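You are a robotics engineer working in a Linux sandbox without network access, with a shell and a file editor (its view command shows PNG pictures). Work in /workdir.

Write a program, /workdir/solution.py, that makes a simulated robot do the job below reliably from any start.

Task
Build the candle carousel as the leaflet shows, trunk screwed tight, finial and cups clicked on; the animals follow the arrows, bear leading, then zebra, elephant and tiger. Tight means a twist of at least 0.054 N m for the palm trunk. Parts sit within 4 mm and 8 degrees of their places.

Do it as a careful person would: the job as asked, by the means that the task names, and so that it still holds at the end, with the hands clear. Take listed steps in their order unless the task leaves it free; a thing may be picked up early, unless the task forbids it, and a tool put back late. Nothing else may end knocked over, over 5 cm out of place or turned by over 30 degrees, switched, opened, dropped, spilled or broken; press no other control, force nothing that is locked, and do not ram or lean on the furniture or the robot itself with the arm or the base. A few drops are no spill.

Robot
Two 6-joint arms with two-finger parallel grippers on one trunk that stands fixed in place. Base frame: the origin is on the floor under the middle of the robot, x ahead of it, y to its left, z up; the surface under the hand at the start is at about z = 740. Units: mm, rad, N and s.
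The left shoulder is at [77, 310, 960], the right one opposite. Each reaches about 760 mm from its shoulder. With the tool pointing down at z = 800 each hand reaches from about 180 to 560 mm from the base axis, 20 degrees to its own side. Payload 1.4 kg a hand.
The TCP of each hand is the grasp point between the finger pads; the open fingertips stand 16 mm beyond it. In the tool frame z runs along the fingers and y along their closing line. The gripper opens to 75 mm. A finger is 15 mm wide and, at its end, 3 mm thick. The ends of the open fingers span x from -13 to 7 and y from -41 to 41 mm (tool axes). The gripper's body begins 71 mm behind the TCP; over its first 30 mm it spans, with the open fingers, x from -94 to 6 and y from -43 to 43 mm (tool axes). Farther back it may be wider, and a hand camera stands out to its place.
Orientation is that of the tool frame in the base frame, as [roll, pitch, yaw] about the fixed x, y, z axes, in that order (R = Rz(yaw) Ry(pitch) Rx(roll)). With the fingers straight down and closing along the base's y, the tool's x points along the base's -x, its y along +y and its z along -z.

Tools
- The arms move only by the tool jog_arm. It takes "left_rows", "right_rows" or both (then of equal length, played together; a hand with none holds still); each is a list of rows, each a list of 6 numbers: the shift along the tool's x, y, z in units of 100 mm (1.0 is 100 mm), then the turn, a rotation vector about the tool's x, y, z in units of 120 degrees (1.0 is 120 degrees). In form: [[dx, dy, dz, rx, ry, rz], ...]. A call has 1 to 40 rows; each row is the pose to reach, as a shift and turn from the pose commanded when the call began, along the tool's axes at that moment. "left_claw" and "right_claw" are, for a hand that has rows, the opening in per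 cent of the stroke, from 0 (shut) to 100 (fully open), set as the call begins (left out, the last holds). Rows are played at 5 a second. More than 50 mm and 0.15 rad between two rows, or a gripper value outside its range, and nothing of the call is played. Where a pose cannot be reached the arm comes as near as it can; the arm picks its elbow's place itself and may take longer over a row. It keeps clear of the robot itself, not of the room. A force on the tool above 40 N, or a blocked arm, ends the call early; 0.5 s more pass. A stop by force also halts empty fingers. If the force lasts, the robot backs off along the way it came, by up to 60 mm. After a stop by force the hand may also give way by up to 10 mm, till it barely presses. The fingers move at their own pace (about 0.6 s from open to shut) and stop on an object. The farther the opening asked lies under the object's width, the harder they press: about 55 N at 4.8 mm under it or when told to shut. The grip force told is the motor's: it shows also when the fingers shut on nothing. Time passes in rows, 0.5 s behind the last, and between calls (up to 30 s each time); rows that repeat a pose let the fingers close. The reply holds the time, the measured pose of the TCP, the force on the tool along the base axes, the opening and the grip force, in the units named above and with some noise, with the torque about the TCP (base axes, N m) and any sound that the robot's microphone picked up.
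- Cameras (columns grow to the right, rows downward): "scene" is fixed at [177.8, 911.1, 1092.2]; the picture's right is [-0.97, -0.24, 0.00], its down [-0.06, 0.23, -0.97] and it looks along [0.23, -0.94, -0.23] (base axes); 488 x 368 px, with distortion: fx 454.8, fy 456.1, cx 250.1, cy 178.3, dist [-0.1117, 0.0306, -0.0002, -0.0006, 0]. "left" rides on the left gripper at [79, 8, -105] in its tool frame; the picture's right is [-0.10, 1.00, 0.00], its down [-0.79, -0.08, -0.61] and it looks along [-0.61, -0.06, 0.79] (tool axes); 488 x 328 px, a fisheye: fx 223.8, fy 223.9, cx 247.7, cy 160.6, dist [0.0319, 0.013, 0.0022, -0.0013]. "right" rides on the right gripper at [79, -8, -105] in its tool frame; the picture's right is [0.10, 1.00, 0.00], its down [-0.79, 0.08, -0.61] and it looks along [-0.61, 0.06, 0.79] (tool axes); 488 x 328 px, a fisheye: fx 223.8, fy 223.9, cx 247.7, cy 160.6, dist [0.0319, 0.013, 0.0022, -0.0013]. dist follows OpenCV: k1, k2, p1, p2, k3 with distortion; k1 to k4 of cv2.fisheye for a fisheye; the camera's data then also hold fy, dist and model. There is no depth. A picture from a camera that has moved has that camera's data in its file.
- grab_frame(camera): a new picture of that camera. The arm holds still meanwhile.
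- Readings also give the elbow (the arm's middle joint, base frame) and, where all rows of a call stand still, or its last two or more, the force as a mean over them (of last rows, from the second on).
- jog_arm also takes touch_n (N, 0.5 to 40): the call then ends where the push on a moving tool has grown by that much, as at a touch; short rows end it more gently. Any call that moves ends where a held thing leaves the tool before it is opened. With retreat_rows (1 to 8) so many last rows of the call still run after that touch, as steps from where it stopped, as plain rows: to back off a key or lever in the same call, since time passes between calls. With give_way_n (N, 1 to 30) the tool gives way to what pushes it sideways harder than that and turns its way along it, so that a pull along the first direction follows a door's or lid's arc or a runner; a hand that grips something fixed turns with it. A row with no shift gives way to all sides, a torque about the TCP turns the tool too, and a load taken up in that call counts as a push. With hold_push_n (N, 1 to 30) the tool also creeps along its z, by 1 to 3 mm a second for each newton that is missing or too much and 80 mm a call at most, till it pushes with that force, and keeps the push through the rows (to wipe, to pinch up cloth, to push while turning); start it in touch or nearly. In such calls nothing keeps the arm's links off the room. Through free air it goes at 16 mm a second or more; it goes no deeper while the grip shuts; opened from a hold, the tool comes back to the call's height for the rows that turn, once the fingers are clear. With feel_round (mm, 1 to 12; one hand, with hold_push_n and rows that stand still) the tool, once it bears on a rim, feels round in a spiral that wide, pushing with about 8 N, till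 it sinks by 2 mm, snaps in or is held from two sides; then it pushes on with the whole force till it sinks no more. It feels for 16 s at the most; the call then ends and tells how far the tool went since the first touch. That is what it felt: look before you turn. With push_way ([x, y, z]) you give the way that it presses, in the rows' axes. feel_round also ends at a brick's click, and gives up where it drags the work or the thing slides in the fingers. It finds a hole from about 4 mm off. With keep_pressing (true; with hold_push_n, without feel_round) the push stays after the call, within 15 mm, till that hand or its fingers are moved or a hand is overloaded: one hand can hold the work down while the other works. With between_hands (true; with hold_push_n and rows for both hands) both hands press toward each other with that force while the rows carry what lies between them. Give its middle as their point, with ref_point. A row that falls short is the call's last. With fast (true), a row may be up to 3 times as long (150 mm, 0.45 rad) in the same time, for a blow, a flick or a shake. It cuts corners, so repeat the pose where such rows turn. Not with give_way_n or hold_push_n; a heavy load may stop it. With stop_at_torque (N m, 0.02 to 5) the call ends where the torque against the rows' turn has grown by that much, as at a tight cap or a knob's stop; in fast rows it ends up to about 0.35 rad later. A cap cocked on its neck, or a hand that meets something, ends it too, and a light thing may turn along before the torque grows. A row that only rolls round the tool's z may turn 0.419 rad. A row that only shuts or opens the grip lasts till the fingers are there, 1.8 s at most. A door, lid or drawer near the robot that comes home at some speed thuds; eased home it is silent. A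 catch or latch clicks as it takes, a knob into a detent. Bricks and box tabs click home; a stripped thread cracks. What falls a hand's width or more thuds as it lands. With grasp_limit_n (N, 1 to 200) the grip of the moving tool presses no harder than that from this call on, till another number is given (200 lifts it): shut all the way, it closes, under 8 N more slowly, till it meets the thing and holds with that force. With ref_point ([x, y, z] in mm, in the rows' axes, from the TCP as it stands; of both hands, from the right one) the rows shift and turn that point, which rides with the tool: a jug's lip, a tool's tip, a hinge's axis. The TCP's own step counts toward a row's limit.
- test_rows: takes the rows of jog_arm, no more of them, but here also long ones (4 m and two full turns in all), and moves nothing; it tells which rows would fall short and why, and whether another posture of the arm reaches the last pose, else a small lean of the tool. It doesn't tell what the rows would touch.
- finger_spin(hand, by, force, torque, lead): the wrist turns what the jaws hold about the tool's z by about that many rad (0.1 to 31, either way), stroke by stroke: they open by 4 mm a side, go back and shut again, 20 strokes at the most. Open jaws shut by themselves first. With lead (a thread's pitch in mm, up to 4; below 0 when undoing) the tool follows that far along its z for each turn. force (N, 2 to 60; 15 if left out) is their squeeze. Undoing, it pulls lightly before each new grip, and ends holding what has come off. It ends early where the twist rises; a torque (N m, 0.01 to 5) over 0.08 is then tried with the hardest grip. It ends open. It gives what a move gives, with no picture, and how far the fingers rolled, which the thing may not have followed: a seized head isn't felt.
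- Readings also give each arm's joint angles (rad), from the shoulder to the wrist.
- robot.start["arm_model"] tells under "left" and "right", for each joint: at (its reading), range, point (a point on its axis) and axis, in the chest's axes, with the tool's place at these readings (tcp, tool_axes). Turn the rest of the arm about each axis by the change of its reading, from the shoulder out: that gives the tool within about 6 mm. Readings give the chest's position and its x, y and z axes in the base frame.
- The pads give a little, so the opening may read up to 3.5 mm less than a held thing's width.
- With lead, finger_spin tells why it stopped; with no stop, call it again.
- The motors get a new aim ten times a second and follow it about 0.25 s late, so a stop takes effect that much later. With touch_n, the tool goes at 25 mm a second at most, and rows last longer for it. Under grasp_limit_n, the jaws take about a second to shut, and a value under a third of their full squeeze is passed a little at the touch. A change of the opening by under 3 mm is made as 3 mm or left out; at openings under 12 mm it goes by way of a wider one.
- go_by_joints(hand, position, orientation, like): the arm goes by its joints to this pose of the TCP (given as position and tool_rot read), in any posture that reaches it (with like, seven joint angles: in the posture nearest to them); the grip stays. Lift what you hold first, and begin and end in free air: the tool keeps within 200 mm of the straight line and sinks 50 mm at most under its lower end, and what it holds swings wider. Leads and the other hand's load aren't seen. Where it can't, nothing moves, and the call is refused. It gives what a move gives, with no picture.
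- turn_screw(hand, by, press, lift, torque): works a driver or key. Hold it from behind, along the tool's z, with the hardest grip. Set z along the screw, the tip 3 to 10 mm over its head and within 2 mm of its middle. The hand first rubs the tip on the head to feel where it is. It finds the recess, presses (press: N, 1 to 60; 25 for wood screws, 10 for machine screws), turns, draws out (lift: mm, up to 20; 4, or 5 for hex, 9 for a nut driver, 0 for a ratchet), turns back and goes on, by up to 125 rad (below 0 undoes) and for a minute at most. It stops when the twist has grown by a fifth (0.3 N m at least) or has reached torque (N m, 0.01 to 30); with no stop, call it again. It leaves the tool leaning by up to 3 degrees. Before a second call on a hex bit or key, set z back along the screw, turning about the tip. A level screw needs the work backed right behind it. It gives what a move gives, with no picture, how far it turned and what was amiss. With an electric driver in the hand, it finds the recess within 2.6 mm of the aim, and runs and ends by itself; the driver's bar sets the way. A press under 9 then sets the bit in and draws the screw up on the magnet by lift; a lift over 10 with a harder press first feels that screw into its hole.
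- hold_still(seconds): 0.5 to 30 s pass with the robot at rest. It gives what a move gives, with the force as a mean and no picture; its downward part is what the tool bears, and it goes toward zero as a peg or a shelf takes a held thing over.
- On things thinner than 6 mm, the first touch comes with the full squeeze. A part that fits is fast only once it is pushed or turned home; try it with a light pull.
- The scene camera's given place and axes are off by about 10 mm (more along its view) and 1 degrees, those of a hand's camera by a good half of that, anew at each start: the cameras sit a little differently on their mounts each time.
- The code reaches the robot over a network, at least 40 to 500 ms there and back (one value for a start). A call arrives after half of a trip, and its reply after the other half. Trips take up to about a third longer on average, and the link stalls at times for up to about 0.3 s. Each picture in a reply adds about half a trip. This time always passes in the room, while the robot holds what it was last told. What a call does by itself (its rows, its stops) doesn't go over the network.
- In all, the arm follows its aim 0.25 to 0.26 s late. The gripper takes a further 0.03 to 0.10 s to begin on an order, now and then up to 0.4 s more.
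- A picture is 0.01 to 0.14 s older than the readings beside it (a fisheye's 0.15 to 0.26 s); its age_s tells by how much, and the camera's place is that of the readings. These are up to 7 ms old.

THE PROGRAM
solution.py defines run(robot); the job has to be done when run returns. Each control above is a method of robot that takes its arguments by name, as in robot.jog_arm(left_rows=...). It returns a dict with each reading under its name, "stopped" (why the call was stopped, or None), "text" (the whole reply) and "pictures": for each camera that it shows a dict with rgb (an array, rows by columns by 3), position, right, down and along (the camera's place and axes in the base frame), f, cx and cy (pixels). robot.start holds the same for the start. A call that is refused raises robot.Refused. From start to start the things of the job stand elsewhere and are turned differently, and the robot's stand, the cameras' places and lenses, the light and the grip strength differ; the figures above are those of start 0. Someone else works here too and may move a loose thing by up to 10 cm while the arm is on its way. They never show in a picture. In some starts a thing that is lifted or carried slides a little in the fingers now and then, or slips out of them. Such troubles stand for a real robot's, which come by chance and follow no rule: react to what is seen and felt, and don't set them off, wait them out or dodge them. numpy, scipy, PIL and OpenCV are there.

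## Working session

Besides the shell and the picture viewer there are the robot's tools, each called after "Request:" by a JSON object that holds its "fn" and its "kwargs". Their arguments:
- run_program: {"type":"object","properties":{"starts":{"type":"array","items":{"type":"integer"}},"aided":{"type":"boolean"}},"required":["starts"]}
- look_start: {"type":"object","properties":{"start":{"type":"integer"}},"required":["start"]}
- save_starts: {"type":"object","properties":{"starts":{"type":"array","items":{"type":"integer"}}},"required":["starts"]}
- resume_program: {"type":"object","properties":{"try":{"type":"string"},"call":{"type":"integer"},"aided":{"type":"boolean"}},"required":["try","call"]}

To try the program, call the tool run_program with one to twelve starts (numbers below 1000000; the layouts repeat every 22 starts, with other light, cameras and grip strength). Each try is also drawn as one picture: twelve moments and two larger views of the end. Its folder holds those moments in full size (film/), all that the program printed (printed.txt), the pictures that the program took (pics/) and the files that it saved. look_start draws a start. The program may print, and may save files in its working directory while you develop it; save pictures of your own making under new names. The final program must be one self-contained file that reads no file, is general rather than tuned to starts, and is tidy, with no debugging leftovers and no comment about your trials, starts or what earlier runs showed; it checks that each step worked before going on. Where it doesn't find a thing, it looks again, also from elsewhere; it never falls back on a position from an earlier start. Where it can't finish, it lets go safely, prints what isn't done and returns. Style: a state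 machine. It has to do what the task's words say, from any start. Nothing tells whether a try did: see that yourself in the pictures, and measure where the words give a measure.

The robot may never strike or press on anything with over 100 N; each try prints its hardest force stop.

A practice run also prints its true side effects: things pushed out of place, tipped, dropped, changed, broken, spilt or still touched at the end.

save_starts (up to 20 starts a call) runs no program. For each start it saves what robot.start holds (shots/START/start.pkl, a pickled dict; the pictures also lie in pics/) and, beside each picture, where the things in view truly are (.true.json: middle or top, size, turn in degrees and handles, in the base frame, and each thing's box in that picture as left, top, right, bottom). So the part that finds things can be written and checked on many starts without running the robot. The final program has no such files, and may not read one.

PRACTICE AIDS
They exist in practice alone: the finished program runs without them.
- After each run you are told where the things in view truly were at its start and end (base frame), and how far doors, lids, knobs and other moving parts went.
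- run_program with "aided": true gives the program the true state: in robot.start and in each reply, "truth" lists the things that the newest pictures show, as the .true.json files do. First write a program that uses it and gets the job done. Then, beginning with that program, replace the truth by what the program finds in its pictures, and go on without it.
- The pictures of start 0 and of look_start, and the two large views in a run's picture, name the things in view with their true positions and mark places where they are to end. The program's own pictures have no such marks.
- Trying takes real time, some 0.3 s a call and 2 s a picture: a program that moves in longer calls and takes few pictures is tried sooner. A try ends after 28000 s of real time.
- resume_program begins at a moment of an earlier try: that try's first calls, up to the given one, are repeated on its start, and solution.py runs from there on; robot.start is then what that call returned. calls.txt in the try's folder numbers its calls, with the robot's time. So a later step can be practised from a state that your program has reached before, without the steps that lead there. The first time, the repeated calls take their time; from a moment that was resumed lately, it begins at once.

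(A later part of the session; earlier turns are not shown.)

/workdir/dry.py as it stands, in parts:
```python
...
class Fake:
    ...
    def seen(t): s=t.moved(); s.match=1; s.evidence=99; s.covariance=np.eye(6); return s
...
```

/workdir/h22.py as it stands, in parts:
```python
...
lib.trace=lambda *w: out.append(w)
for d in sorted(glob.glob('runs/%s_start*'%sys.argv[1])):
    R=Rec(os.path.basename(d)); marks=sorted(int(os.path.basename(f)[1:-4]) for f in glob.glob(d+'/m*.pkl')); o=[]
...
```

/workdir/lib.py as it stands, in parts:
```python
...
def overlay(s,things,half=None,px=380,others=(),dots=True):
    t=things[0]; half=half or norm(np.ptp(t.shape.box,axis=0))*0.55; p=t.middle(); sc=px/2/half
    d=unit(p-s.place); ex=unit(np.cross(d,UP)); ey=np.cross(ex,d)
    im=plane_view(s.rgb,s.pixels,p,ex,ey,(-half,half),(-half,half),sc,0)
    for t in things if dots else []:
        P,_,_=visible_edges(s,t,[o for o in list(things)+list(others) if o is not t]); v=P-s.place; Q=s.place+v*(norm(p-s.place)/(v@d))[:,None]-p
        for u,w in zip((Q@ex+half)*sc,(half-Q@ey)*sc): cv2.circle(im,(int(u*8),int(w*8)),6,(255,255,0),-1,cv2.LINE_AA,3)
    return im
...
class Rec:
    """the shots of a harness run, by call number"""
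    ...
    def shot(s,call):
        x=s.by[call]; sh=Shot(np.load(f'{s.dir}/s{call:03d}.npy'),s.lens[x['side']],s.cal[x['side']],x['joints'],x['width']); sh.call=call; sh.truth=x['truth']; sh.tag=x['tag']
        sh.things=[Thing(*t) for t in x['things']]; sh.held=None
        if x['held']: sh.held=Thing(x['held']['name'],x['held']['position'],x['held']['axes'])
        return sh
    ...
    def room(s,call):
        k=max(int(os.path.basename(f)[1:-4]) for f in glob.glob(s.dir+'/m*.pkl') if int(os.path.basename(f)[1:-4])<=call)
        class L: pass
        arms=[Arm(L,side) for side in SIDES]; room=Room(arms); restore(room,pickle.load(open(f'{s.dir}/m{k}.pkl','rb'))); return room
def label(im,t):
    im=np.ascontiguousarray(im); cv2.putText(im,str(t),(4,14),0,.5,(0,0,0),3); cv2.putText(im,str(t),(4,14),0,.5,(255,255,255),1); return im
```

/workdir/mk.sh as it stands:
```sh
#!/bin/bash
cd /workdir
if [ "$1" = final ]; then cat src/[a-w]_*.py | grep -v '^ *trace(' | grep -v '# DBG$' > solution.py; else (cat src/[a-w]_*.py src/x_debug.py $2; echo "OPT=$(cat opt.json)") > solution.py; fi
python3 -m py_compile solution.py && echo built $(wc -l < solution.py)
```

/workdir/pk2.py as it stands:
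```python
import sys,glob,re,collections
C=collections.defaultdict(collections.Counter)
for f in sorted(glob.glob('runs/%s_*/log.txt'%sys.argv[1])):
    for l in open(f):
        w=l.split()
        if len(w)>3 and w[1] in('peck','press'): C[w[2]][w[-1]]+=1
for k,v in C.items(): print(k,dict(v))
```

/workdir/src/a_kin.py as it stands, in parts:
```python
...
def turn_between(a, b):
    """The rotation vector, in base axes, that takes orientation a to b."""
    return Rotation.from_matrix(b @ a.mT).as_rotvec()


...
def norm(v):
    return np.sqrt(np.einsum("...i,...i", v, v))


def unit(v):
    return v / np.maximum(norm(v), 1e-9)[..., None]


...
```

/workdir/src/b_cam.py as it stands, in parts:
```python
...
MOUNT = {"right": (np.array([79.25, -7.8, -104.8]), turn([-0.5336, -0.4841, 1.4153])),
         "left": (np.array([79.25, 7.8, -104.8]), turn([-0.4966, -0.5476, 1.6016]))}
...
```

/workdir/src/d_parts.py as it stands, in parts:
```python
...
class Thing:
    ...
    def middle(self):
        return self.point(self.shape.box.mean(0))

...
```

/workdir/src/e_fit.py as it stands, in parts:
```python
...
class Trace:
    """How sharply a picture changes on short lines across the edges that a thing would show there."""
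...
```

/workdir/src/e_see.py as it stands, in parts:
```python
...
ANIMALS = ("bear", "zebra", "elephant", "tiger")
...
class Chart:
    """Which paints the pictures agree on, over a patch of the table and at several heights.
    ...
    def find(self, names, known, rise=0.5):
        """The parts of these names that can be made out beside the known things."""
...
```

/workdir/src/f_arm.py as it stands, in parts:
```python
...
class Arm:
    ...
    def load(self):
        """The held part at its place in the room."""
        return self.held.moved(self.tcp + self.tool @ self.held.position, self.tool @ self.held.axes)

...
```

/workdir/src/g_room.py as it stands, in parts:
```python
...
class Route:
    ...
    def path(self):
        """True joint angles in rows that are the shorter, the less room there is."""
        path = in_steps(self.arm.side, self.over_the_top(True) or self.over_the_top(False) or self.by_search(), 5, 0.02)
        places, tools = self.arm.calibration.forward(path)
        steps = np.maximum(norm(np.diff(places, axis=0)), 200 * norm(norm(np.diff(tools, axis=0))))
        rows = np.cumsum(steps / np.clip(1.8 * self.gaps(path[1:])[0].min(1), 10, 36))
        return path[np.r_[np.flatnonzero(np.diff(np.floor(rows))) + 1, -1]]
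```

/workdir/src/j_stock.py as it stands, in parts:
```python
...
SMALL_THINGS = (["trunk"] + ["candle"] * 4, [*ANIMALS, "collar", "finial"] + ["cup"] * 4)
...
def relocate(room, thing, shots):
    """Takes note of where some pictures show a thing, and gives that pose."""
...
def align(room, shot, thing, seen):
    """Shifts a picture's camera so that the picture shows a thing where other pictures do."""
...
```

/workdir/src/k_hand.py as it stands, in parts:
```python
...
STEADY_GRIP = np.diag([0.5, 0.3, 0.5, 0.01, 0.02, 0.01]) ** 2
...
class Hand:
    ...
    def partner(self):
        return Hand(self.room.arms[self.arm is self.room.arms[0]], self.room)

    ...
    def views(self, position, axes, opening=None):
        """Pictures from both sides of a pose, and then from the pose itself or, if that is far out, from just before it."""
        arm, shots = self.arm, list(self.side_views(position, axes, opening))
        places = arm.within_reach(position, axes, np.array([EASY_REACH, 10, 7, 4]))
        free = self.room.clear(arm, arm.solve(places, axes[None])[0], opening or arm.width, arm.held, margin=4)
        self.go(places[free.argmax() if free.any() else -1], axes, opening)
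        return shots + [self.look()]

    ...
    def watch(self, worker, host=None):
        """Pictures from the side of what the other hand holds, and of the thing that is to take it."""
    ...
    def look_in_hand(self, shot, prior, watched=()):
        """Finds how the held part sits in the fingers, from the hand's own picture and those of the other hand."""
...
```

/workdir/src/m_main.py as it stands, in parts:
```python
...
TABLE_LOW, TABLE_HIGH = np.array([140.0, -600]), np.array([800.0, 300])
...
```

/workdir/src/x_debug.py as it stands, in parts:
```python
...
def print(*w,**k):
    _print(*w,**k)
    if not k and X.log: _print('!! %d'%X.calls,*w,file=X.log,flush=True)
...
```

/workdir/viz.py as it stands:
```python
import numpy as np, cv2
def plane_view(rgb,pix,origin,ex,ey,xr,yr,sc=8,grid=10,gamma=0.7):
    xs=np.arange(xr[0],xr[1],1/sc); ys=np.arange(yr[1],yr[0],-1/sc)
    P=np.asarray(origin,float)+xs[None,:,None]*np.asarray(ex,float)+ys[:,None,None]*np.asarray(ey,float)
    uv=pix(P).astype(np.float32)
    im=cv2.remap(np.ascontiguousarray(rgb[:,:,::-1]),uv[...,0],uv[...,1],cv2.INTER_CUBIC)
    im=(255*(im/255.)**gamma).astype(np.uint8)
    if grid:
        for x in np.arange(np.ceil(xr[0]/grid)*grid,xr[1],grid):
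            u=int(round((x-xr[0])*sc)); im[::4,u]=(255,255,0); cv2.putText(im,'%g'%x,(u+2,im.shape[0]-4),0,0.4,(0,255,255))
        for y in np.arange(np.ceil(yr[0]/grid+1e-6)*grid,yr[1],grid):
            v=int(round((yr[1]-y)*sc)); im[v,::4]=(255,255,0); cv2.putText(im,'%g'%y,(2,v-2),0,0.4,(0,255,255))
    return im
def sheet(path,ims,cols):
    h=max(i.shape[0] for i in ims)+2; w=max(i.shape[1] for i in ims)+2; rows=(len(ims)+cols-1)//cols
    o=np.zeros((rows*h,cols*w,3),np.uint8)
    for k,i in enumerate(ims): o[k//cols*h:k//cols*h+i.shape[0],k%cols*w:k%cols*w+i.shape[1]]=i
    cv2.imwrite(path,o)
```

```bash
cd /workdir; grep -n "watched\|aligned" runs/056_start123/log.txt | head -6; python3 - <<'E'
from lib import *
R=Rec('056_start123'); ims=[]
for c in sorted(R.by):
    if 76<c<=90:
        s=R.shot(c); ims.append(label(overlay(s,[s.held],half=30,px=300),'%d %s'%(c,s.side)))
sheet('v/a.png',ims,3)
E
```

```text
29:  90 watched from 289.35 [ 0.2  0.8 -0.5] elev 16.24
30:  90 watched from 362.92 [ 0.4  0.5 -0.8] elev 15.05
32:  90 aligned left base [-1.   1.1  0.3] 0.73 159.29
33:  90 aligned left base [-1.7 -0.1 -0.3] 0.75 165.50
54:  145 watched from 290.43 [ 0.4  0.8 -0.4] elev 20.38
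55:  145 watched from 361.69 [ 0.8  0.5 -0.4] elev 15.73
```

View /workdir/v/a.png

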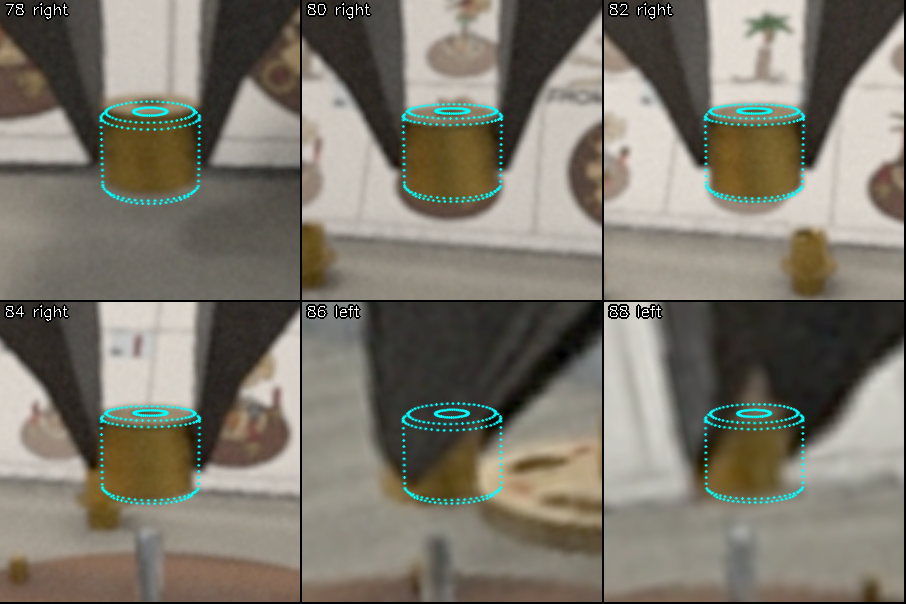

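```bash
cd /workdir; cat rp.py; python3 pk2.py 056 | tail -20; grep -h "in hand.*views 0" runs/05[56]*/log.txt | sed 's/\[/ /g;s/\]/ /g' | awk '{d=-0.6*$5+0.8*$7; printf "%d %.1f\n",$4+0.5,d}' | sort -k1,1n -k2,2n | awk '{a[$1]=a[$1]" "$2} END{for(k in a) print k":"a[k]}'
```

```text
# replay of measure_over on recorded shots:  rp.py batch names variant...
from lib import *
import re,types,os,lib
_print=lib._print
def trace(*w):
    if VERB: _print('   ',*[('%.2f'%x if isinstance(x,float) else x) for x in w])
VERB=os.environ.get("V"); lib.trace=trace
def episodes(run,names):
    L=open(f'runs/{run}/log.txt').read().split('\n'); out=[]; cur=None
    for l in L:
        w=l.split()
        if len(w)>3 and w[1].startswith('t') and w[2].startswith('cpu'):
            cur=None
            if w[3]=='INSERT' and w[4] in names: cur=dict(name=w[4],start=int(w[0]),meas=[],pecks=[]); out.append(cur)
        elif cur is not None and len(w)>3 and w[1]=='in' and w[2]=='hand': cur['meas'].append(int(w[0]))
        elif cur is not None and len(w)>3 and w[1] in('peck','press'): cur['pecks'].append((int(w[0]),w[-1]))
    return out
def true_of(shots,name,near):
    for s in shots[::-1]:
        T=[t for t in s.truth or [] if t['name'].split()[-1]==name and norm((np.array(t['centre'])-near)[:2])<14]
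        if T: return T[0]
def replay(run,ep,measure):
    R=Rec(run); room=R.room(ep['start']); first=R.before(ep['start'],1)[0]; arm=[a for a in room.arms if a.side==first.side][0]
    name=ep['name']; g=first.held; g=g.moved((g.position-first.tcp)@first.tool,first.tool.T@g.axes)
    loose=[t for t in room.named(name) if not t.seat]; room.things.remove(min(loose,key=lambda t:norm(t.middle()-first.tcp)))
    prev=ep['start']; res=[]
    for a in room.arms: a.held=None
    for c in ep['meas']:
        S=[R.shot(k) for k in sorted(R.by) if prev<k<=c]; prev=c
        own=[s for s in S if s.side==arm.side]; wat=[s for s in S if s.side!=arm.side]
        if not own: continue
        last=own[-1]; arm.tcp,arm.tool,arm.width=last.tcp,last.tool,last.width
        if arm.held is None:
            h=last.held; arm.held=h.moved((h.position-last.tcp)@last.tool,last.tool.T@h.axes); arm.held.gripped=g; arm.held.width=GRIPS[name][1]
        for s in S:
            for f in room.named('finial'):
                if f.fast: s.covered|=blade_mask(s,f.seat.host)
        for s in wat:
            s.covered|=hand_mask(s,arm,3,[np.sign((s.place-arm.tcp)@arm.tool[:,1])]); s.doubt=ARMS_APART
        seat=min(free_seats(room,name),key=lambda st:norm(st.thing().position-arm.load().position))
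        hand=Hand(arm,room); hand.views=lambda *a:own; hand.partner=lambda:types.SimpleNamespace(watch=lambda *a,**k:wat)
        try: host=measure(hand,seat.host)
        except Trouble as e: res.append((c,None,str(e))); continue
        load=arm.load(); T=true_of(S,name,load.middle())
        hn=seat.host.name; TH=true_of(S,hn,host.position)
        if hn=='cup':
            B=true_of(S,'base',room.named('base')[0].position)
            if B is not None:
                st=np.array(B['centre'])+STUD_RADIUS*heading(np.radians(B['yaw'])+QUARTERS+np.pi/4); p=st[norm(st-host.position).argmin()]
                TH=dict(centre=p if TH is None else (p+TH['centre'])/2)
        if T is None or TH is None: res.append((c,None,'no truth')); continue
        tt=truth_things([T])[0]; ref=tt.middle() if name in ANIMALS else np.array(T['centre'])
        err=(ref-np.array(TH['centre']))-(load.middle()-host.position)
        out=[p[1] for p in ep['pecks'] if c<p[0]<c+12]
        res.append((c,err[:2],'%s m%.2f tilt %d'%(out,host.match,T['tilt'])))
    return res
def old(hand,host): return hand.measure_over(host,None,None)
if os.path.exists('rpv.py'): exec(open('rpv.py').read())
if __name__=='__main__':
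    runs=[os.path.basename(r) for r in sorted(glob.glob('runs/%s*'%sys.argv[1]))]; names=sys.argv[2].split(','); V=sys.argv[3:]; E={v:[] for v in V}; F={v:[] for v in V}
    for run in runs:
        for ep in episodes(run,names):
            if os.environ.get('AT') and not ep['start']<=int(os.environ['AT'])<=ep['meas'][-1]: continue
            rs=[replay(run,ep,globals()[v]) for v in V]
            for i,row in enumerate(zip(*rs)):
                if any(r[1] is None or norm(r[1])>1.8 for r in row) or VERB: _print(run,ep['name'],row[0][0],' | '.join('%s %s'%(r[1],r[2] if k==0 or r[1] is None else r[2].split(']')[1]) for k,r in enumerate(row)),flush=True)
                for v,r in zip(V,row):
                    if r[1] is not None: E[v].append(norm(r[1])); F[v]+=[norm(r[1])]*(i==0)
    for v in V:
        for e in (np.array(E[v]),np.array(F[v])): _print(v,len(e),'median %.2f mean %.2f >2: %d >3: %d'%(np.median(e),e.mean(),(e>2).sum(),(e>3).sum()))
collar {'MISS': 5, 'MISS2': 3, 'IN': 11, 'IN2': 2}
turntable {'IN': 11}
bear {'MISS': 23, 'MISS2': 20, 'IN2': 3, 'IN': 8}
zebra {'IN': 7, 'MISS': 6, 'IN2': 4, 'MISS2': 2}
elephant {'MISS': 4, 'MISS2': 3, 'IN': 10, 'IN2': 1}
tiger {'IN': 8, 'MISS': 3, 'IN2': 1, 'MISS2': 2}
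trunk {'IN': 6, 'MISS': 3, 'IN2': 3}
crown {'IN': 9}
fan {'IN': 9}
finial {'IN': 9, 'MISS': 5, 'MISS2': 5}
cup {'IN': 29, 'MISS': 9, 'MISS2': 2, 'IN2': 7}
candle {'IN': 27, 'MISS': 13, 'IN2': 10, 'MISS2': 3}
11: -5.0 -4.9 -4.3 -3.8 -2.9 -2.4 -2.2 -1.6 -1.6 -1.5 -1.4 -1.3 -1.3 -1.2 -1.1 -1.0 -1.0 -1.0 -0.9 -0.9 -0.8 -0.8 -0.8 -0.8 -0.7 -0.7 -0.7 -0.7 -0.6 -0.6 -0.6 -0.6 -0.6 -0.6 -0.6 -0.6 -0.6 -0.6 -0.5 -0.5 -0.5 -0.5 -0.5 -0.5 -0.5 -0.5 -0.4 -0.4 -0.4 -0.4 -0.4 -0.3 -0.3 -0.3 -0.3 -0.3 -0.3 -0.2 -0.2 -0.2 -0.2 -0.2 -0.2 -0.2 -0.2 -0.2 -0.2 -0.1 -0.1 -0.1 -0.1 -0.1 -0.1 -0.0 0.0 0.0 0.0 0.1 0.1 0.1 0.1 0.1 0.1 0.2 0.2 0.2 0.2 0.2 0.2 0.2 0.3 0.3 0.3 0.3 0.4 0.4 0.4 0.4 0.4 0.4 0.4 0.5 0.5 0.5 0.6 0.6 0.7 0.7 0.7 0.7 0.7 0.8 0.8 0.9 0.9 1.0 1.0 1.0 1.2 1.2 1.3 1.5 2.0 10.0 13.8
12: -5.2 -3.3 -2.0 -1.4 -1.3 -1.2 -1.2 -0.7 -0.6 -0.6 -0.6 -0.6 -0.5 -0.5 -0.5 -0.5 -0.5 -0.5 -0.4 -0.4 -0.4 -0.4 -0.4 -0.4 -0.3 -0.3 -0.2 -0.2 -0.2 -0.2 -0.1 -0.1 -0.1 -0.1 -0.1 -0.1 -0.0 0.0 0.0 0.0 0.0 0.1 0.1 0.1 0.1 0.2 0.2 0.2 0.2 0.2 0.2 0.2 0.3 0.3 0.3 0.3 0.5 0.6 0.7 0.7 0.7 0.9 1.0 1.1 2.1 2.9 3.0
14: -0.5 -0.1 -0.1 -0.0 0.0 0.2 0.2 0.3 4.8
15: -9.8 -8.8 -0.9 -0.3 -0.3 -0.2 -0.1 -0.1 -0.1 0.1 0.1 0.1 0.1 0.1 0.3 0.4 0.4 1.0
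16: -5.8 -5.3 -3.4 -2.6 -2.1 -2.0 -1.5 -1.4 -1.4 -1.4 -1.2 -1.1 -1.1 -0.8 -0.8 -0.7 -0.6 -0.5 -0.5 -0.4 -0.4 -0.4 -0.4 -0.3 -0.3 -0.2 -0.2 -0.2 -0.2 -0.2 -0.1 -0.0 -0.0 0.0 0.1 0.1 0.2 0.2 0.2 0.2 0.4 0.4 0.4 0.5 0.6 0.6 0.6 0.7 0.9 0.9 1.0 1.1 1.1 1.3 1.4 1.5 1.6 1.7 1.7 1.8 1.9 2.1 2.5
17: -9.3 -7.0 -6.0 -5.7 -5.6 -5.5 -4.6 -4.3 -4.2 -4.2 -3.9 -3.9 -3.8 -3.7 -3.7 -3.6 -3.1 -3.1 -2.6 -2.3 -1.9 -1.7 -1.6 -1.6 -1.5 -1.4 -1.3 -1.3 -1.2 -1.2 -0.9 -0.8 -0.8 -0.7 -0.6 -0.4 -0.3 -0.2 -0.2 -0.1 -0.1 -0.1 -0.1 0.0 0.0 0.0 0.1 0.2 0.2 0.2 0.3 0.3 0.3 0.3 0.4 0.5 0.5 0.5 0.7 0.9 0.9 1.1 1.4 1.4 1.6 1.7 3.3
18: -0.4 -0.3 -0.1 0.0 0.1 0.1 0.1 0.1 0.1 0.2 0.3 0.3 0.5 0.6 2.3
19: -4.0 -2.4 -0.9 -0.8 -0.7 -0.6 -0.6 -0.6 -0.6 -0.5 -0.4 -0.4 -0.4 -0.3 -0.3 -0.3 -0.3 -0.3 -0.3 -0.2 -0.2 -0.2 -0.2 -0.1 -0.1 -0.1 -0.1 -0.1 -0.1 -0.1 -0.1 -0.1 -0.1 -0.1 -0.0 -0.0 -0.0 -0.0 -0.0 -0.0 -0.0 -0.0 0.0 0.0 0.0 0.0 0.0 0.0 0.0 0.0 0.0 0.0 0.1 0.1 0.1 0.1 0.1 0.1 0.1 0.1 0.1 0.2 0.2 0.2 0.3 0.4 0.4 0.4 0.4 0.4 0.6 0.6 0.7 1.1 1.1 1.1 1.3 1.7 2.5 4.4 8.1
20: -0.4 -0.2 -0.2 -0.1 -0.0 -0.0 0.2 0.2
21: -0.1 0.1 0.2 0.2 0.2 0.3 0.3
25: -3.6 -0.3 -0.2 -0.1 0.4
27: -2.7 0.0
39: -0.1 -0.0
42: -0.9
```

```bash
cd /workdir; cat > rpv.py <<'E'
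def flatten(hand):
    held=hand.arm.held
    if not hasattr(held,'done'):
        held.done=True; s=unit(held.middle()-MOUNT[hand.arm.side][0]); held.position=held.position-s*((held.middle()-held.gripped.middle())@s)
def variant(flat,depth):
    def f(self,host):
        if flat: flatten(self)
        shots=self.views(); watched=self.partner().watch(self.arm,host); seen=relocate(self.room,host,shots+watched)
        for shot in watched: align(self.room,shot,host,seen)
        s=unit(self.arm.load().middle()-shots[-1].place)
        shots[-1].doubt=seen.covariance[:3,:3]
        if depth:
            W=lib.Trace.__init__
            def init(t,shot,*a):
                W(t,shot,*a)
                if shot is shots[-1]: t.wobble[:3,:3]+=depth**2*np.outer(s,s)
            lib.Trace.__init__=init
        try: self.look_in_hand(shots[-1],STEADY_GRIP,watched)
        finally:
            if depth: lib.Trace.__init__=W
        return seen
    return f
flat=variant(1,0); flat4=variant(1,4); d4=variant(0,4)
E
(timeout 560 python3 rp.py 055 collar,cup,finial old flat flat4 > v/o1.txt 2>&1 &  timeout 560 python3 rp.py 056 collar,cup,finial old flat flat4 > v/o2.txt 2>&1; wait); cat v/o1.txt v/o2.txt
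```

```text
055_start100 cup 644 None no truth | None no truth | None no truth
055_start100 cup 701 None no truth | None no truth | None no truth
055_start100 cup 808 None no truth | None no truth | None no truth
055_start101 cup 734 None no truth | None no truth | None no truth
055_start101 cup 786 None no truth | None no truth | None no truth
055_start101 cup 821 None no truth | None no truth | None no truth
055_start101 cup 838 None no truth | None no truth | None no truth
055_start101 cup 854 None no truth | None no truth | None no truth
055_start101 cup 904 None no truth | None no truth | None no truth
055_start102 cup 715 None no truth | None no truth | None no truth
055_start102 cup 768 None no truth | None no truth | None no truth
055_start102 cup 786 None no truth | None no truth | None no truth
055_start102 cup 838 None no truth | None no truth | None no truth
055_start103 collar 362 [-0.21  2.52] ['MISS', 'MISS2'] m0.64 tilt 1 | [-0.2   2.51]  m0.64 tilt 1 | [-0.2   2.55]  m0.64 tilt 1
055_start103 finial 914 [-0.62  2.62] ['MISS', 'MISS2'] m0.69 tilt 4 | [-0.63  2.62]  m0.69 tilt 4 | [-0.58  2.71]  m0.69 tilt 4
055_start103 cup 987 None no truth | None no truth | None no truth
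055_start103 cup 1042 None no truth | None no truth | None no truth
055_start103 cup 1101 None no truth | None no truth | None no truth
055_start104 cup 871 None no truth | None no truth | None no truth
055_start104 cup 931 None no truth | None no truth | None no truth
055_start104 cup 1080 None no truth | None no truth | None no truth
055_start105 cup 720 None no truth | None no truth | None no truth
055_start105 cup 883 None no truth | None no truth | None no truth
055_start105 cup 967 None no truth | None no truth | None no truth
055_start106 finial 635 [0.71 1.5 ] ['IN'] m0.74 tilt 7 | [0.69 1.52]  m0.74 tilt 7 | [0.5  1.94]  m0.74 tilt 7
055_start106 cup 692 None no truth | None no truth | None no truth
055_start106 cup 750 None no truth | None no truth | None no truth
055_start106 cup 857 None no truth | None no truth | None no truth
055_start107 collar 90 [-2.74  1.2 ] ['IN'] m0.73 tilt 1 | [-2.66  1.26]  m0.73 tilt 1 | [-2.86  1.22]  m0.73 tilt 1
055_start107 finial 674 [-0.46 -2.04] ['IN'] m0.68 tilt 3 | [-0.53 -1.91]  m0.68 tilt 3 | [-0.59 -1.86]  m0.68 tilt 3
055_start107 cup 730 None no truth | None no truth | None no truth
055_start107 cup 789 None no truth | None no truth | None no truth
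055_start107 cup 970 None no truth | None no truth | None no truth
055_start108 finial 895 [0.73 1.66] ['IN'] m0.68 tilt 3 | [0.34 1.51]  m0.68 tilt 3 | [0.05 1.52]  m0.68 tilt 3
055_start108 cup 1014 None no truth | None no truth | None no truth
055_start108 cup 1096 None no truth | None no truth | None no truth
055_start108 cup 1179 None no truth | None no truth | None no truth
055_start109 collar 90 [-1.62  1.18] ['MISS', 'MISS2'] m0.76 tilt 3 | [-1.58  1.23]  m0.76 tilt 3 | [-1.55  1.24]  m0.76 tilt 3
055_start109 cup 769 None no truth | None no truth | None no truth
055_start109 cup 826 None no truth | None no truth | None no truth
055_start109 cup 962 None no truth | None no truth | None no truth
055_start110 collar 90 [-1.84 -0.7 ] ['MISS', 'MISS2'] m0.80 tilt 3 | [-0.94 -0.39]  m0.80 tilt 3 | [-1.45 -0.57]  m0.80 tilt 3
055_start110 finial 648 [ 0.02 -1.86] ['IN'] m0.79 tilt 3 | [-0.1  -1.58]  m0.79 tilt 3 | [-0.03 -1.8 ]  m0.79 tilt 3
055_start110 cup 705 None no truth | None no truth | None no truth
055_start110 cup 841 [0.5  2.07] ['IN'] m0.71 tilt 1 | [0.53 2.04]  m0.71 tilt 1 | [0.01 1.77]  m0.71 tilt 1
055_start110 cup 891 None no truth | None no truth | None no truth
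055_start110 cup 970 None no truth | None no truth | None no truth
055_start111 collar 90 [-2.21  0.8 ] ['MISS', 'MISS2'] m0.73 tilt 1 | [-2.09  0.84]  m0.73 tilt 1 | [-2.26  0.79]  m0.73 tilt 1
055_start111 cup 693 None no truth | None no truth | None no truth
055_start111 cup 751 None no truth | None no truth | None no truth
055_start111 cup 962 None no truth | None no truth | None no truth
old 54 median 0.90 mean 1.07 >2: 7 >3: 0
old 38 median 1.13 mean 1.25 >2: 7 >3: 0
flat 54 median 0.90 mean 1.04 >2: 6 >3: 0
flat 38 median 1.05 mean 1.19 >2: 6 >3: 0
flat4 54 median 0.95 mean 1.09 >2: 4 >3: 1
flat4 38 median 1.12 mean 1.24 >2: 4 >3: 1
056_start112 finial 712 [-1.59 -1.88] ['IN'] m0.67 tilt 5 | [-1.54 -1.91]  m0.67 tilt 5 | [-1.57 -1.82]  m0.67 tilt 5
056_start112 cup 769 [-1.48  1.82] ['IN'] m0.75 tilt 3 | [-1.9   1.73]  m0.75 tilt 3 | [-1.95  2.01]  m0.75 tilt 3
056_start112 cup 826 [0.96 0.84] ['MISS', 'MISS2'] m0.72 tilt 12 | [0.6  1.21]  m0.71 tilt 12 | [ 4.12 -2.3 ]  m0.71 tilt 12
056_start112 cup 966 None no truth | None no truth | None no truth
056_start116 finial 674 [1.25 1.8 ] ['MISS', 'MISS2'] m0.79 tilt 4 | [1.36 1.68]  m0.79 tilt 4 | [1.37 1.62]  m0.79 tilt 4
056_start116 finial 716 [1.14 1.7 ] ['MISS', 'MISS2'] m0.80 tilt 4 | [1.12 1.66]  m0.80 tilt 4 | [1.15 1.66]  m0.80 tilt 4
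056_start116 cup 815 None no truth | None no truth | None no truth
056_start116 cup 870 None no truth | None no truth | None no truth
056_start116 cup 988 None no truth | None no truth | None no truth
056_start117 cup 1977 None no truth | None no truth | None no truth
056_start117 cup 2088 None no truth | None no truth | None no truth
056_start117 cup 2173 None no truth | None no truth | None no truth
056_start118 cup 728 None no truth | None no truth | None no truth
056_start118 cup 789 None no truth | None no truth | None no truth
056_start118 cup 841 None no truth | None no truth | None no truth
056_start119 finial 748 [-1.86 -0.24] ['IN'] m0.69 tilt 4 | [-2.13 -0.72]  m0.69 tilt 4 | [-2.13 -0.72]  m0.69 tilt 4
056_start119 cup 799 None no truth | None no truth | None no truth
056_start119 cup 856 None no truth | None no truth | None no truth
056_start120 cup 661 None no truth | None no truth | None no truth
056_start120 cup 717 None no truth | None no truth | None no truth
056_start120 cup 825 None no truth | None no truth | None no truth
056_start121 cup 1033 None no truth | None no truth | None no truth
056_start121 cup 1095 None no truth | None no truth | None no truth
056_start121 cup 1216 None no truth | None no truth | None no truth
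056_start122 cup 916 None no truth | None no truth | None no truth
056_start122 cup 971 None no truth | None no truth | None no truth
056_start122 cup 1026 [-1.69  0.69] ['MISS', 'MISS2'] m0.66 tilt 3 | [-1.69  0.79]  m0.66 tilt 3 | [-1.63  0.65]  m0.66 tilt 3
056_start122 cup 1043 [-1.56  0.01] ['IN'] m0.70 tilt 3 | [-1.93  0.28]  m0.70 tilt 3 | [-1.51  0.05]  m0.70 tilt 3
056_start122 cup 1167 None no truth | None no truth | None no truth
056_start123 collar 90 [5.47 0.98] ['MISS', 'IN2'] m0.75 tilt 3 | [5.01 0.82]  m0.75 tilt 3 | [ 0.02 -0.09]  m0.75 tilt 3
056_start123 collar 145 [1.81 0.91] ['MISS', 'MISS2'] m0.75 tilt 4 | [2.2  1.01]  m0.73 tilt 4 | [1.85 0.94]  m0.73 tilt 4
056_start123 cup 894 None no truth | None no truth | None no truth
056_start123 cup 1016 [-1.43 -1.04] ['IN'] m0.70 tilt 0 | [-1.48 -1.18]  m0.71 tilt 0 | [-1.26 -1.48]  m0.71 tilt 0
old 46 median 1.07 mean 1.17 >2: 6 >3: 1
old 36 median 1.04 mean 1.16 >2: 5 >3: 1
flat 46 median 1.00 mean 1.16 >2: 7 >3: 1
flat 36 median 0.96 mean 1.14 >2: 5 >3: 1
flat4 46 median 0.87 mean 1.09 >2: 7 >3: 1
flat4 36 median 0.78 mean 1.07 >2: 5 >3: 1
```

```bash
cd /workdir; diff -rq src src_old7; echo "{'drop':0.1,'most':3,'w':{'cup':1.6,'collar':2.0,'candle':0.5,'trunk':0.7,'crown':0.4,'fan':0.7,'finial':0.4,'turntable':0.7}}" > opt.json; ./mk.sh dbg; (timeout 400 python3 dry.py 3 4 16 > v/o1.txt 2>&1 & timeout 400 python3 dry.py 5 19 14 > v/o2.txt 2>&1; wait); cat v/o1.txt v/o2.txt
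```

```text
Files src/e_see.py and src_old7/e_see.py differ
Files src/h_plan.py and src_old7/h_plan.py differ
Files src/j_stock.py and src_old7/j_stock.py differ
Files src/m_main.py and src_old7/m_main.py differ
built 2861
L3 40s c797 r2627 p264 colR1/3 turR1/1 beaL1/14 zebR1/1 eleR1/1 tigL0/8r tigR1/2 truR0/1 croR2/4 fanR2/3 FETCH:finL6(w30 h8) finL3/4 [r2] cupL2/3 (-38/54) [r4] cupR3/4 (41/54) [r4] [r2] TOW[-61 -51] 1.0 cupR2/5 (-91/-40) [r4] cupL6/19r cupR2/5 (118/-30) [r4] canL1/1 (-51/54) canR0/1 (28/59) canR1/3 (-91/-25) canL1/4 (-81/64) ***the carousel is built*** | watch n39 [[220, 280, 350], [6, 16, 21], [16, 31, 76]] search n17 max1s
L4 45s c816 r2699 p269 colR2/3 turR1/2 beaR1/7 zebR1/1 eleR0/2 tigR1/3 truL0/1 croR2/4 fanR2/3 FETCH:finR4(w27 h3) finL2/12r finR1/1 [r2] cupL2/3 (-38/54) [r4] cupR2/3 (41/54) [r4] [r2] TOW[-68 -57] 1.0 cupL2/14r cupR2/6 (128/-35) [r5] FETCH:cupL4(w21 h3) cupR3/6 (-101/-40) [r4] canL0/1 (-51/54) canR0/1 (28/59) canL1/4 (-81/64) canR1/5 (78/64) ***the carousel is built*** | watch n40 [[220, 280, 350], [3, 16, 20], [14, 31, 77]] search n24 max1s
L16 43s c801 r2717 p264 colR1/3 FETCH:finR5(w30 h4) turR1/2 beaL4/27 zebR1/2 eleL0/8r eleR1/2 tigL1/9r tigR0/1 truL0/1 croR2/4 fanR2/3 finL2/4 [r2] cupL2/3 (-50/55) [r4] cupR2/3 (39/55) [r4] [r2] TOW[-38 -32] 1.0 cupR3/6 (-91/-40) [r5] cupR2/6 (138/-34) [r5] canL1/1 (-41/60) canR0/1 (28/60) canL1/3 (-91/65) canR1/5 (78/65) ***the carousel is built*** | watch n39 [[210, 280, 349], [6, 17, 26], [17, 35, 79]] search n20 max1s
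L5 34s c753 r2489 p253 colR2/3 turR1/2 beaR0/6 zebR1/1 eleR2/3 tigL1/1 truL0/1 croR2/4 fanR2/3 finL4/16r finL2/3 [r2] cupL4/6 (-40/54) [r4] cupR2/4 (-80/-39) [r4] [r2] TOW[-38 -32] 1.0 cupL3/8 (-91/59) [r6] cupR3/8 (88/60) [r5] canL1/1 (-41/59) canR0/1 (28/60) canL1/3 (-91/64) canR1/5 (78/65) ***the carousel is built*** | watch n37 [[219, 280, 308], [6, 16, 26], [17, 36, 79]] search n19 max0s
L19 37s c769 r2503 p258 colR2/3 turR1/2 beaR0/7 zebR0/2 eleR1/1 tigR2/3 truL0/1 croR2/4 fanR2/3 FETCH:finL3(w30 h4) finL2/4 [r2] cupR2/4 (27/54) [r4] cupL2/4 (-42/54) [r4] [r2] TOW[-60 -34] 1.0 cupR3/7 (86/60) [r4] cupL2/15r cupR2/7 (126/-34) [r6] canR0/1 (26/55) canL0/1 (-43/59) canR1/3 (86/65) canL3/6 (-83/69) ***the carousel is built*** | watch n38 [[219, 279, 350], [5, 16, 21], [16, 28, 79]] search n21 max1s
L14 40s c742 r2506 p251 colR2/3 turR1/2 beaR1/14 zebR0/1 eleR0/1 tigL2/10r tigR1/2 truR0/0 croR2/3 fanR2/3 FETCH:finL3(w30 h4) finL3/4 [r1] cupR2/4 (39/55) [r3] cupR2/6 (-40/50) [r3] cupR2/5 (119/-34) [r4] cupR4/7 (-100/-24) [r4] canL1/1 (-50/54) canR0/1 (29/60) canR1/3 (-100/-29) canL1/3 (-90/64) ***the carousel is built*** | watch n38 [[220, 280, 350], [6, 16, 24], [15, 32, 78]] search n17 max1s
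```

```bash
cd /workdir; diff src_old7/e_see.py src/e_see.py; ls runs | tail -5; df -h /workdir | tail -1
```

```text
8,9c8,11
< FALLEN = {"collar": [90], "cup": [67, 108, 180], "finial": [85], "candle": [90], "trunk": [90],
<           **{name: [-87, 87] for name in ANIMALS}}   # the tilts, in degrees, at which a part can rest beside upright
---
> # The tilts about its x and about its y, in degrees, at which a part can rest beside upright.
> FALLEN = {"collar": ([90], []), "cup": ([67, 108, 180], []), "finial": ([85], []), "candle": ([90], []), "trunk": ([90], []),
>           "bear": ([-87, 87], [73, -88, 184]), "zebra": ([-87, 87], [78, -86, 208]),
>           "elephant": ([-87, 87], [82, -85, 189]), "tiger": ([-87, 87], [75, -80, 178])}
12c14
< WIDE_PARTS, LEAN = ("turntable", "fan", "crown"), 0.15      # these may lie partly on another, leaning by about so many rad
---
> WIDE_PARTS, LEANS = ("turntable", "fan", "crown"), (0.15, 0.3)   # these may lie partly on another, leaning by about so many rad
21a24,29
> def attitudes(name):
>     """The axes with which a part can rest; upright comes first."""
>     rolls, pitches = FALLEN.get(name, ([], []))
>     return [*rot_x(np.radians([0] + rolls)), *rot_y(np.radians(pitches))]
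> 
> 
31,32c39,40
<     lifted = seen.moved(np.r_[seen.position[:2], TABLE + LEAN * seen.shape.box[1, 0]], np.eye(3))
<     poses = [pose.moved(axes=turn(LEAN * heading(way)) @ pose.axes) for pose in spun(lifted, 0.4) for way in np.arange(8) * np.pi / 4]
---
>     poses = [pose.moved(np.r_[pose.position[:2], TABLE + lean * pose.shape.box[1, 0]], turn(lean * heading(way)) @ pose.axes)
>              for pose in spun(seen.moved(axes=np.eye(3)), 0.4) for lean in LEANS for way in np.arange(8) * np.pi / 4]
37c45
< def or_tumbled(seen, shots, others, floor):
---
> def or_tumbled(seen, shots, others, floor, yaws=np.arange(12) * np.pi / 6):
41,43c49,52
<     poses = [resting(seen.name, seen.middle(), rot_z(yaw) @ axes, floor) for axes in rot_x(np.radians([0] + FALLEN[seen.name]))
<              for yaw in np.arange(1 if is_round(seen.name, axes) else 12) * np.pi / 6]
<     fits = [fit(pose, shots, doubt(3, 0.0 if is_round(pose.name, pose.axes) else 0.25, 0.8), others) for pose in poses]
---
>     poses = [resting(seen.name, seen.middle(), rot_z(yaw) @ axes, floor) for axes in attitudes(seen.name)
>              for yaw in yaws[:1 if is_round(seen.name, axes) else None]]
>     fits = [fit(pose, shots, doubt(3, 0.0 if is_round(pose.name, pose.axes) else 0.25, 0.8, 0.04 * (pose.axes[2, 2] < 0.9)), others)
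>             for pose in poses]
59,60c68,69
< def floors_at(spot, things):
<     """The heights on which something could rest at a spot."""
---
> def floors_at(spot, things, name):
>     """The heights on which a part could rest at a spot; an animal fits into none of the rack's holes."""
65c74
<             floors += [thing.position[2] + top for top in TOPS[thing.name] if gap < 5]
---
>             floors += [thing.position[2] + top for top in TOPS[thing.name][:1 if name in ANIMALS else None] if gap < 5]
71,73c80,83
< def template(name, tilt):
<     """Points on top of a resting part, and points in a band around it."""
<     thing = resting(name, np.zeros(2), rot_x(np.radians(tilt)), 0.0)
---
> def template(name, attitude):
>     """Points on top of what is painted of a resting part, and points in a band around that."""
>     thing = resting(name, np.zeros(2), attitudes(name)[attitude], 0.0)
>     thing.shape = Shape(thing.shape.solids[1]) if name in ANIMALS and attitude else thing.shape
109c119,122
<     """Which paints the pictures agree on, over a patch of the table and at several heights."""
---
>     """Which paints the pictures agree on, over a patch of the table and at several heights.
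> 
>     A thorough chart also tries the ways of resting that the paints speak less for.
>     """
113,114c126,127
<     def __init__(self, shots, low, high):
<         self.shots = shots
---
>     def __init__(self, shots, low, high, thorough=False):
>         self.shots, self.thorough = shots, thorough
141,142c154,155
<         for tilt in [0] + FALLEN.get(name, []):
<             on, band = template(name, tilt)
---
>         for attitude, axes in enumerate(attitudes(name)):
>             on, band = template(name, attitude)
145,146c158,159
<             yaws = [0.0] if is_round(name, rot_x(np.radians(tilt))) or name in FOLDS else QUARTERS
<             for floor in floors_at(spot, known):
---
>             yaws = [0.0] if is_round(name, axes) or name in FOLDS else QUARTERS
>             for floor in floors_at(spot, known, name):
155,156c168,169
<                     pose = resting(name, best, rot_z(best[2]) @ rot_x(np.radians(tilt)), floor)
<                     found.append((scores.max() * (1 if (tilt == 0) != (name == "finial") else 0.7), pose))
---
>                     pose = resting(name, best, rot_z(best[2]) @ axes, floor)
>                     found.append((scores.max() * (1 if (attitude == 0) != (name == "finial") else 0.7), pose))
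177c190
<             spots = [self.poses(name, field, spot, known)[:4] for spot in self.peaks(field, size, alike + 10)]
---
>             spots = [self.poses(name, field, spot, known) for spot in self.peaks(field, size, alike + 10)]
179,180d191
<                 if name in FOLDS:
<                     poses = [(poses[0][0], pose) for pose in spun(poses[0][1], 0.2)]
182c193,194
<                 here = [self.sighting(pose, known, rise) for score, pose in poses if score > likely]
---
>                 first = [(poses[0][0], pose) for pose in spun(poses[0][1], 0.2)] if name in FOLDS else poses[:4]
>                 here = [self.sighting(pose, known, rise) for score, pose in first if score > likely]
186a199,201
>                 elif here and name in FALLEN and self.thorough and max(seen.match for seen in here) < SURE_MATCH:
>                     more = [self.sighting(pose, known, rise) for score, pose in poses[1:] if score > 0.3 * poses[0][0]]
>                     sightings += [seen for seen in more if seen.match > CLEAR_MATCH]
056_start119
056_start120
056_start121
056_start122
056_start123
/dev/vda        252G   15G   68G  18% /
```

```bash
cd /workdir; cat > h23.py <<'E'
from lib import *
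import lib,time
for d in sorted(glob.glob('runs/%s_start*'%sys.argv[1])):
    R=Rec(os.path.basename(d)); k=min(int(os.path.basename(f)[1:-4]) for f in glob.glob(d+'/m*.pkl')); room=R.room(k)
    S=[R.shot(c) for c in sorted(R.by) if R.by[c]['tag']=='survey']; t0=time.time()
    names=SMALL_THINGS[1]; known=[t for t in room.things if t.name not in names]; f=Chart(S,TABLE_LOW,TABLE_HIGH).find(list(names),known); o=[]
    for t in room.things:
        if t.name in ANIMALS:
            s=[x for x in f if x.name==t.name]
            o.append('%s %s'%(t.name[0],'NONE' if not s else '%.0fmm %.0fdeg m%.2f'%(norm(s[0].position-t.position),np.degrees(norm(turn_between(s[0].axes,t.axes))),s[0].match)))
    print(d[5:],len(f),' | '.join(o),'%.0fs'%(time.time()-t0),flush=True)
E
(timeout 500 python3 h23.py 055 > v/o1.txt 2>&1 & timeout 500 python3 h23.py 056 > v/o2.txt 2>&1; wait); cat v/o1.txt v/o2.txt
```

```text
055_start100 10 b 0mm 0deg m0.74 | z 0mm 0deg m0.70 | e 0mm 0deg m0.72 | t 0mm 0deg m0.69 22s
055_start101 10 b 0mm 0deg m0.73 | z 0mm 0deg m0.70 | e 1mm 0deg m0.75 | t 0mm 0deg m0.70 23s
055_start102 10 b 0mm 0deg m0.69 | z 1mm 0deg m0.67 | e 0mm 0deg m0.72 | t 0mm 0deg m0.74 21s
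055_start103 10 b 0mm 0deg m0.67 | z 0mm 0deg m0.69 | e 0mm 0deg m0.63 | t 0mm 0deg m0.63 23s
055_start104 10 b 0mm 0deg m0.74 | z 0mm 0deg m0.70 | e 0mm 0deg m0.70 | t 0mm 0deg m0.63 22s
055_start105 10 b 0mm 0deg m0.66 | z 0mm 0deg m0.64 | e 0mm 0deg m0.64 | t 1mm 0deg m0.64 22s
055_start106 10 b 0mm 0deg m0.73 | z 0mm 0deg m0.69 | e 0mm 0deg m0.69 | t 0mm 0deg m0.68 22s
055_start107 10 b 0mm 0deg m0.62 | z 0mm 0deg m0.64 | e 0mm 0deg m0.64 | t 0mm 0deg m0.69 22s
055_start108 10 b 0mm 0deg m0.70 | z 0mm 0deg m0.74 | e 0mm 0deg m0.71 | t 0mm 0deg m0.73 22s
055_start109 10 b 0mm 0deg m0.74 | z 0mm 0deg m0.63 | e 0mm 0deg m0.74 | t 0mm 0deg m0.67 23s
055_start110 10 b 0mm 0deg m0.73 | z 0mm 0deg m0.73 | e 0mm 0deg m0.74 | t 0mm 0deg m0.71 22s
055_start111 10 b 0mm 0deg m0.74 | z 0mm 0deg m0.72 | e 0mm 0deg m0.70 | t 0mm 0deg m0.75 23s
056_start112 10 b 0mm 0deg m0.76 | z 0mm 0deg m0.66 | e 0mm 0deg m0.73 | t 0mm 0deg m0.73 23s
056_start113 10 b 0mm 0deg m0.78 | z 0mm 0deg m0.76 | e 0mm 0deg m0.72 | t 0mm 0deg m0.71 23s
056_start114 10 b 0mm 0deg m0.69 | z 0mm 0deg m0.67 | e 0mm 0deg m0.67 | t 0mm 0deg m0.64 20s
056_start115 10 b 0mm 0deg m0.75 | z 0mm 0deg m0.76 | e 0mm 0deg m0.73 | t 0mm 0deg m0.76 23s
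056_start116 10 b 0mm 0deg m0.71 | z 0mm 0deg m0.68 | e 0mm 0deg m0.66 | t 0mm 0deg m0.74 23s
056_start117 10 b 0mm 0deg m0.76 | z 0mm 0deg m0.74 | e 0mm 0deg m0.74 | t 0mm 0deg m0.72 21s
056_start118 10 b 0mm 0deg m0.74 | z 0mm 0deg m0.77 | e 0mm 0deg m0.77 | t 0mm 0deg m0.75 23s
056_start119 10 b 0mm 0deg m0.75 | z 0mm 0deg m0.78 | e 0mm 0deg m0.63 | t 0mm 0deg m0.66 22s
056_start120 10 b 0mm 0deg m0.74 | z 0mm 0deg m0.76 | e 0mm 0deg m0.77 | t 0mm 0deg m0.76 22s
056_start121 10 b 0mm 0deg m0.70 | z 0mm 0deg m0.69 | e 0mm 0deg m0.66 | t 0mm 0deg m0.69 22s
056_start122 10 b 0mm 0deg m0.77 | z 0mm 0deg m0.77 | e 0mm 0deg m0.75 | t 0mm 0deg m0.75 22s
056_start123 10 b 0mm 0deg m0.71 | z 0mm 0deg m0.67 | e 0mm 0deg m0.71 | t 1mm 1deg m0.68 23s
```

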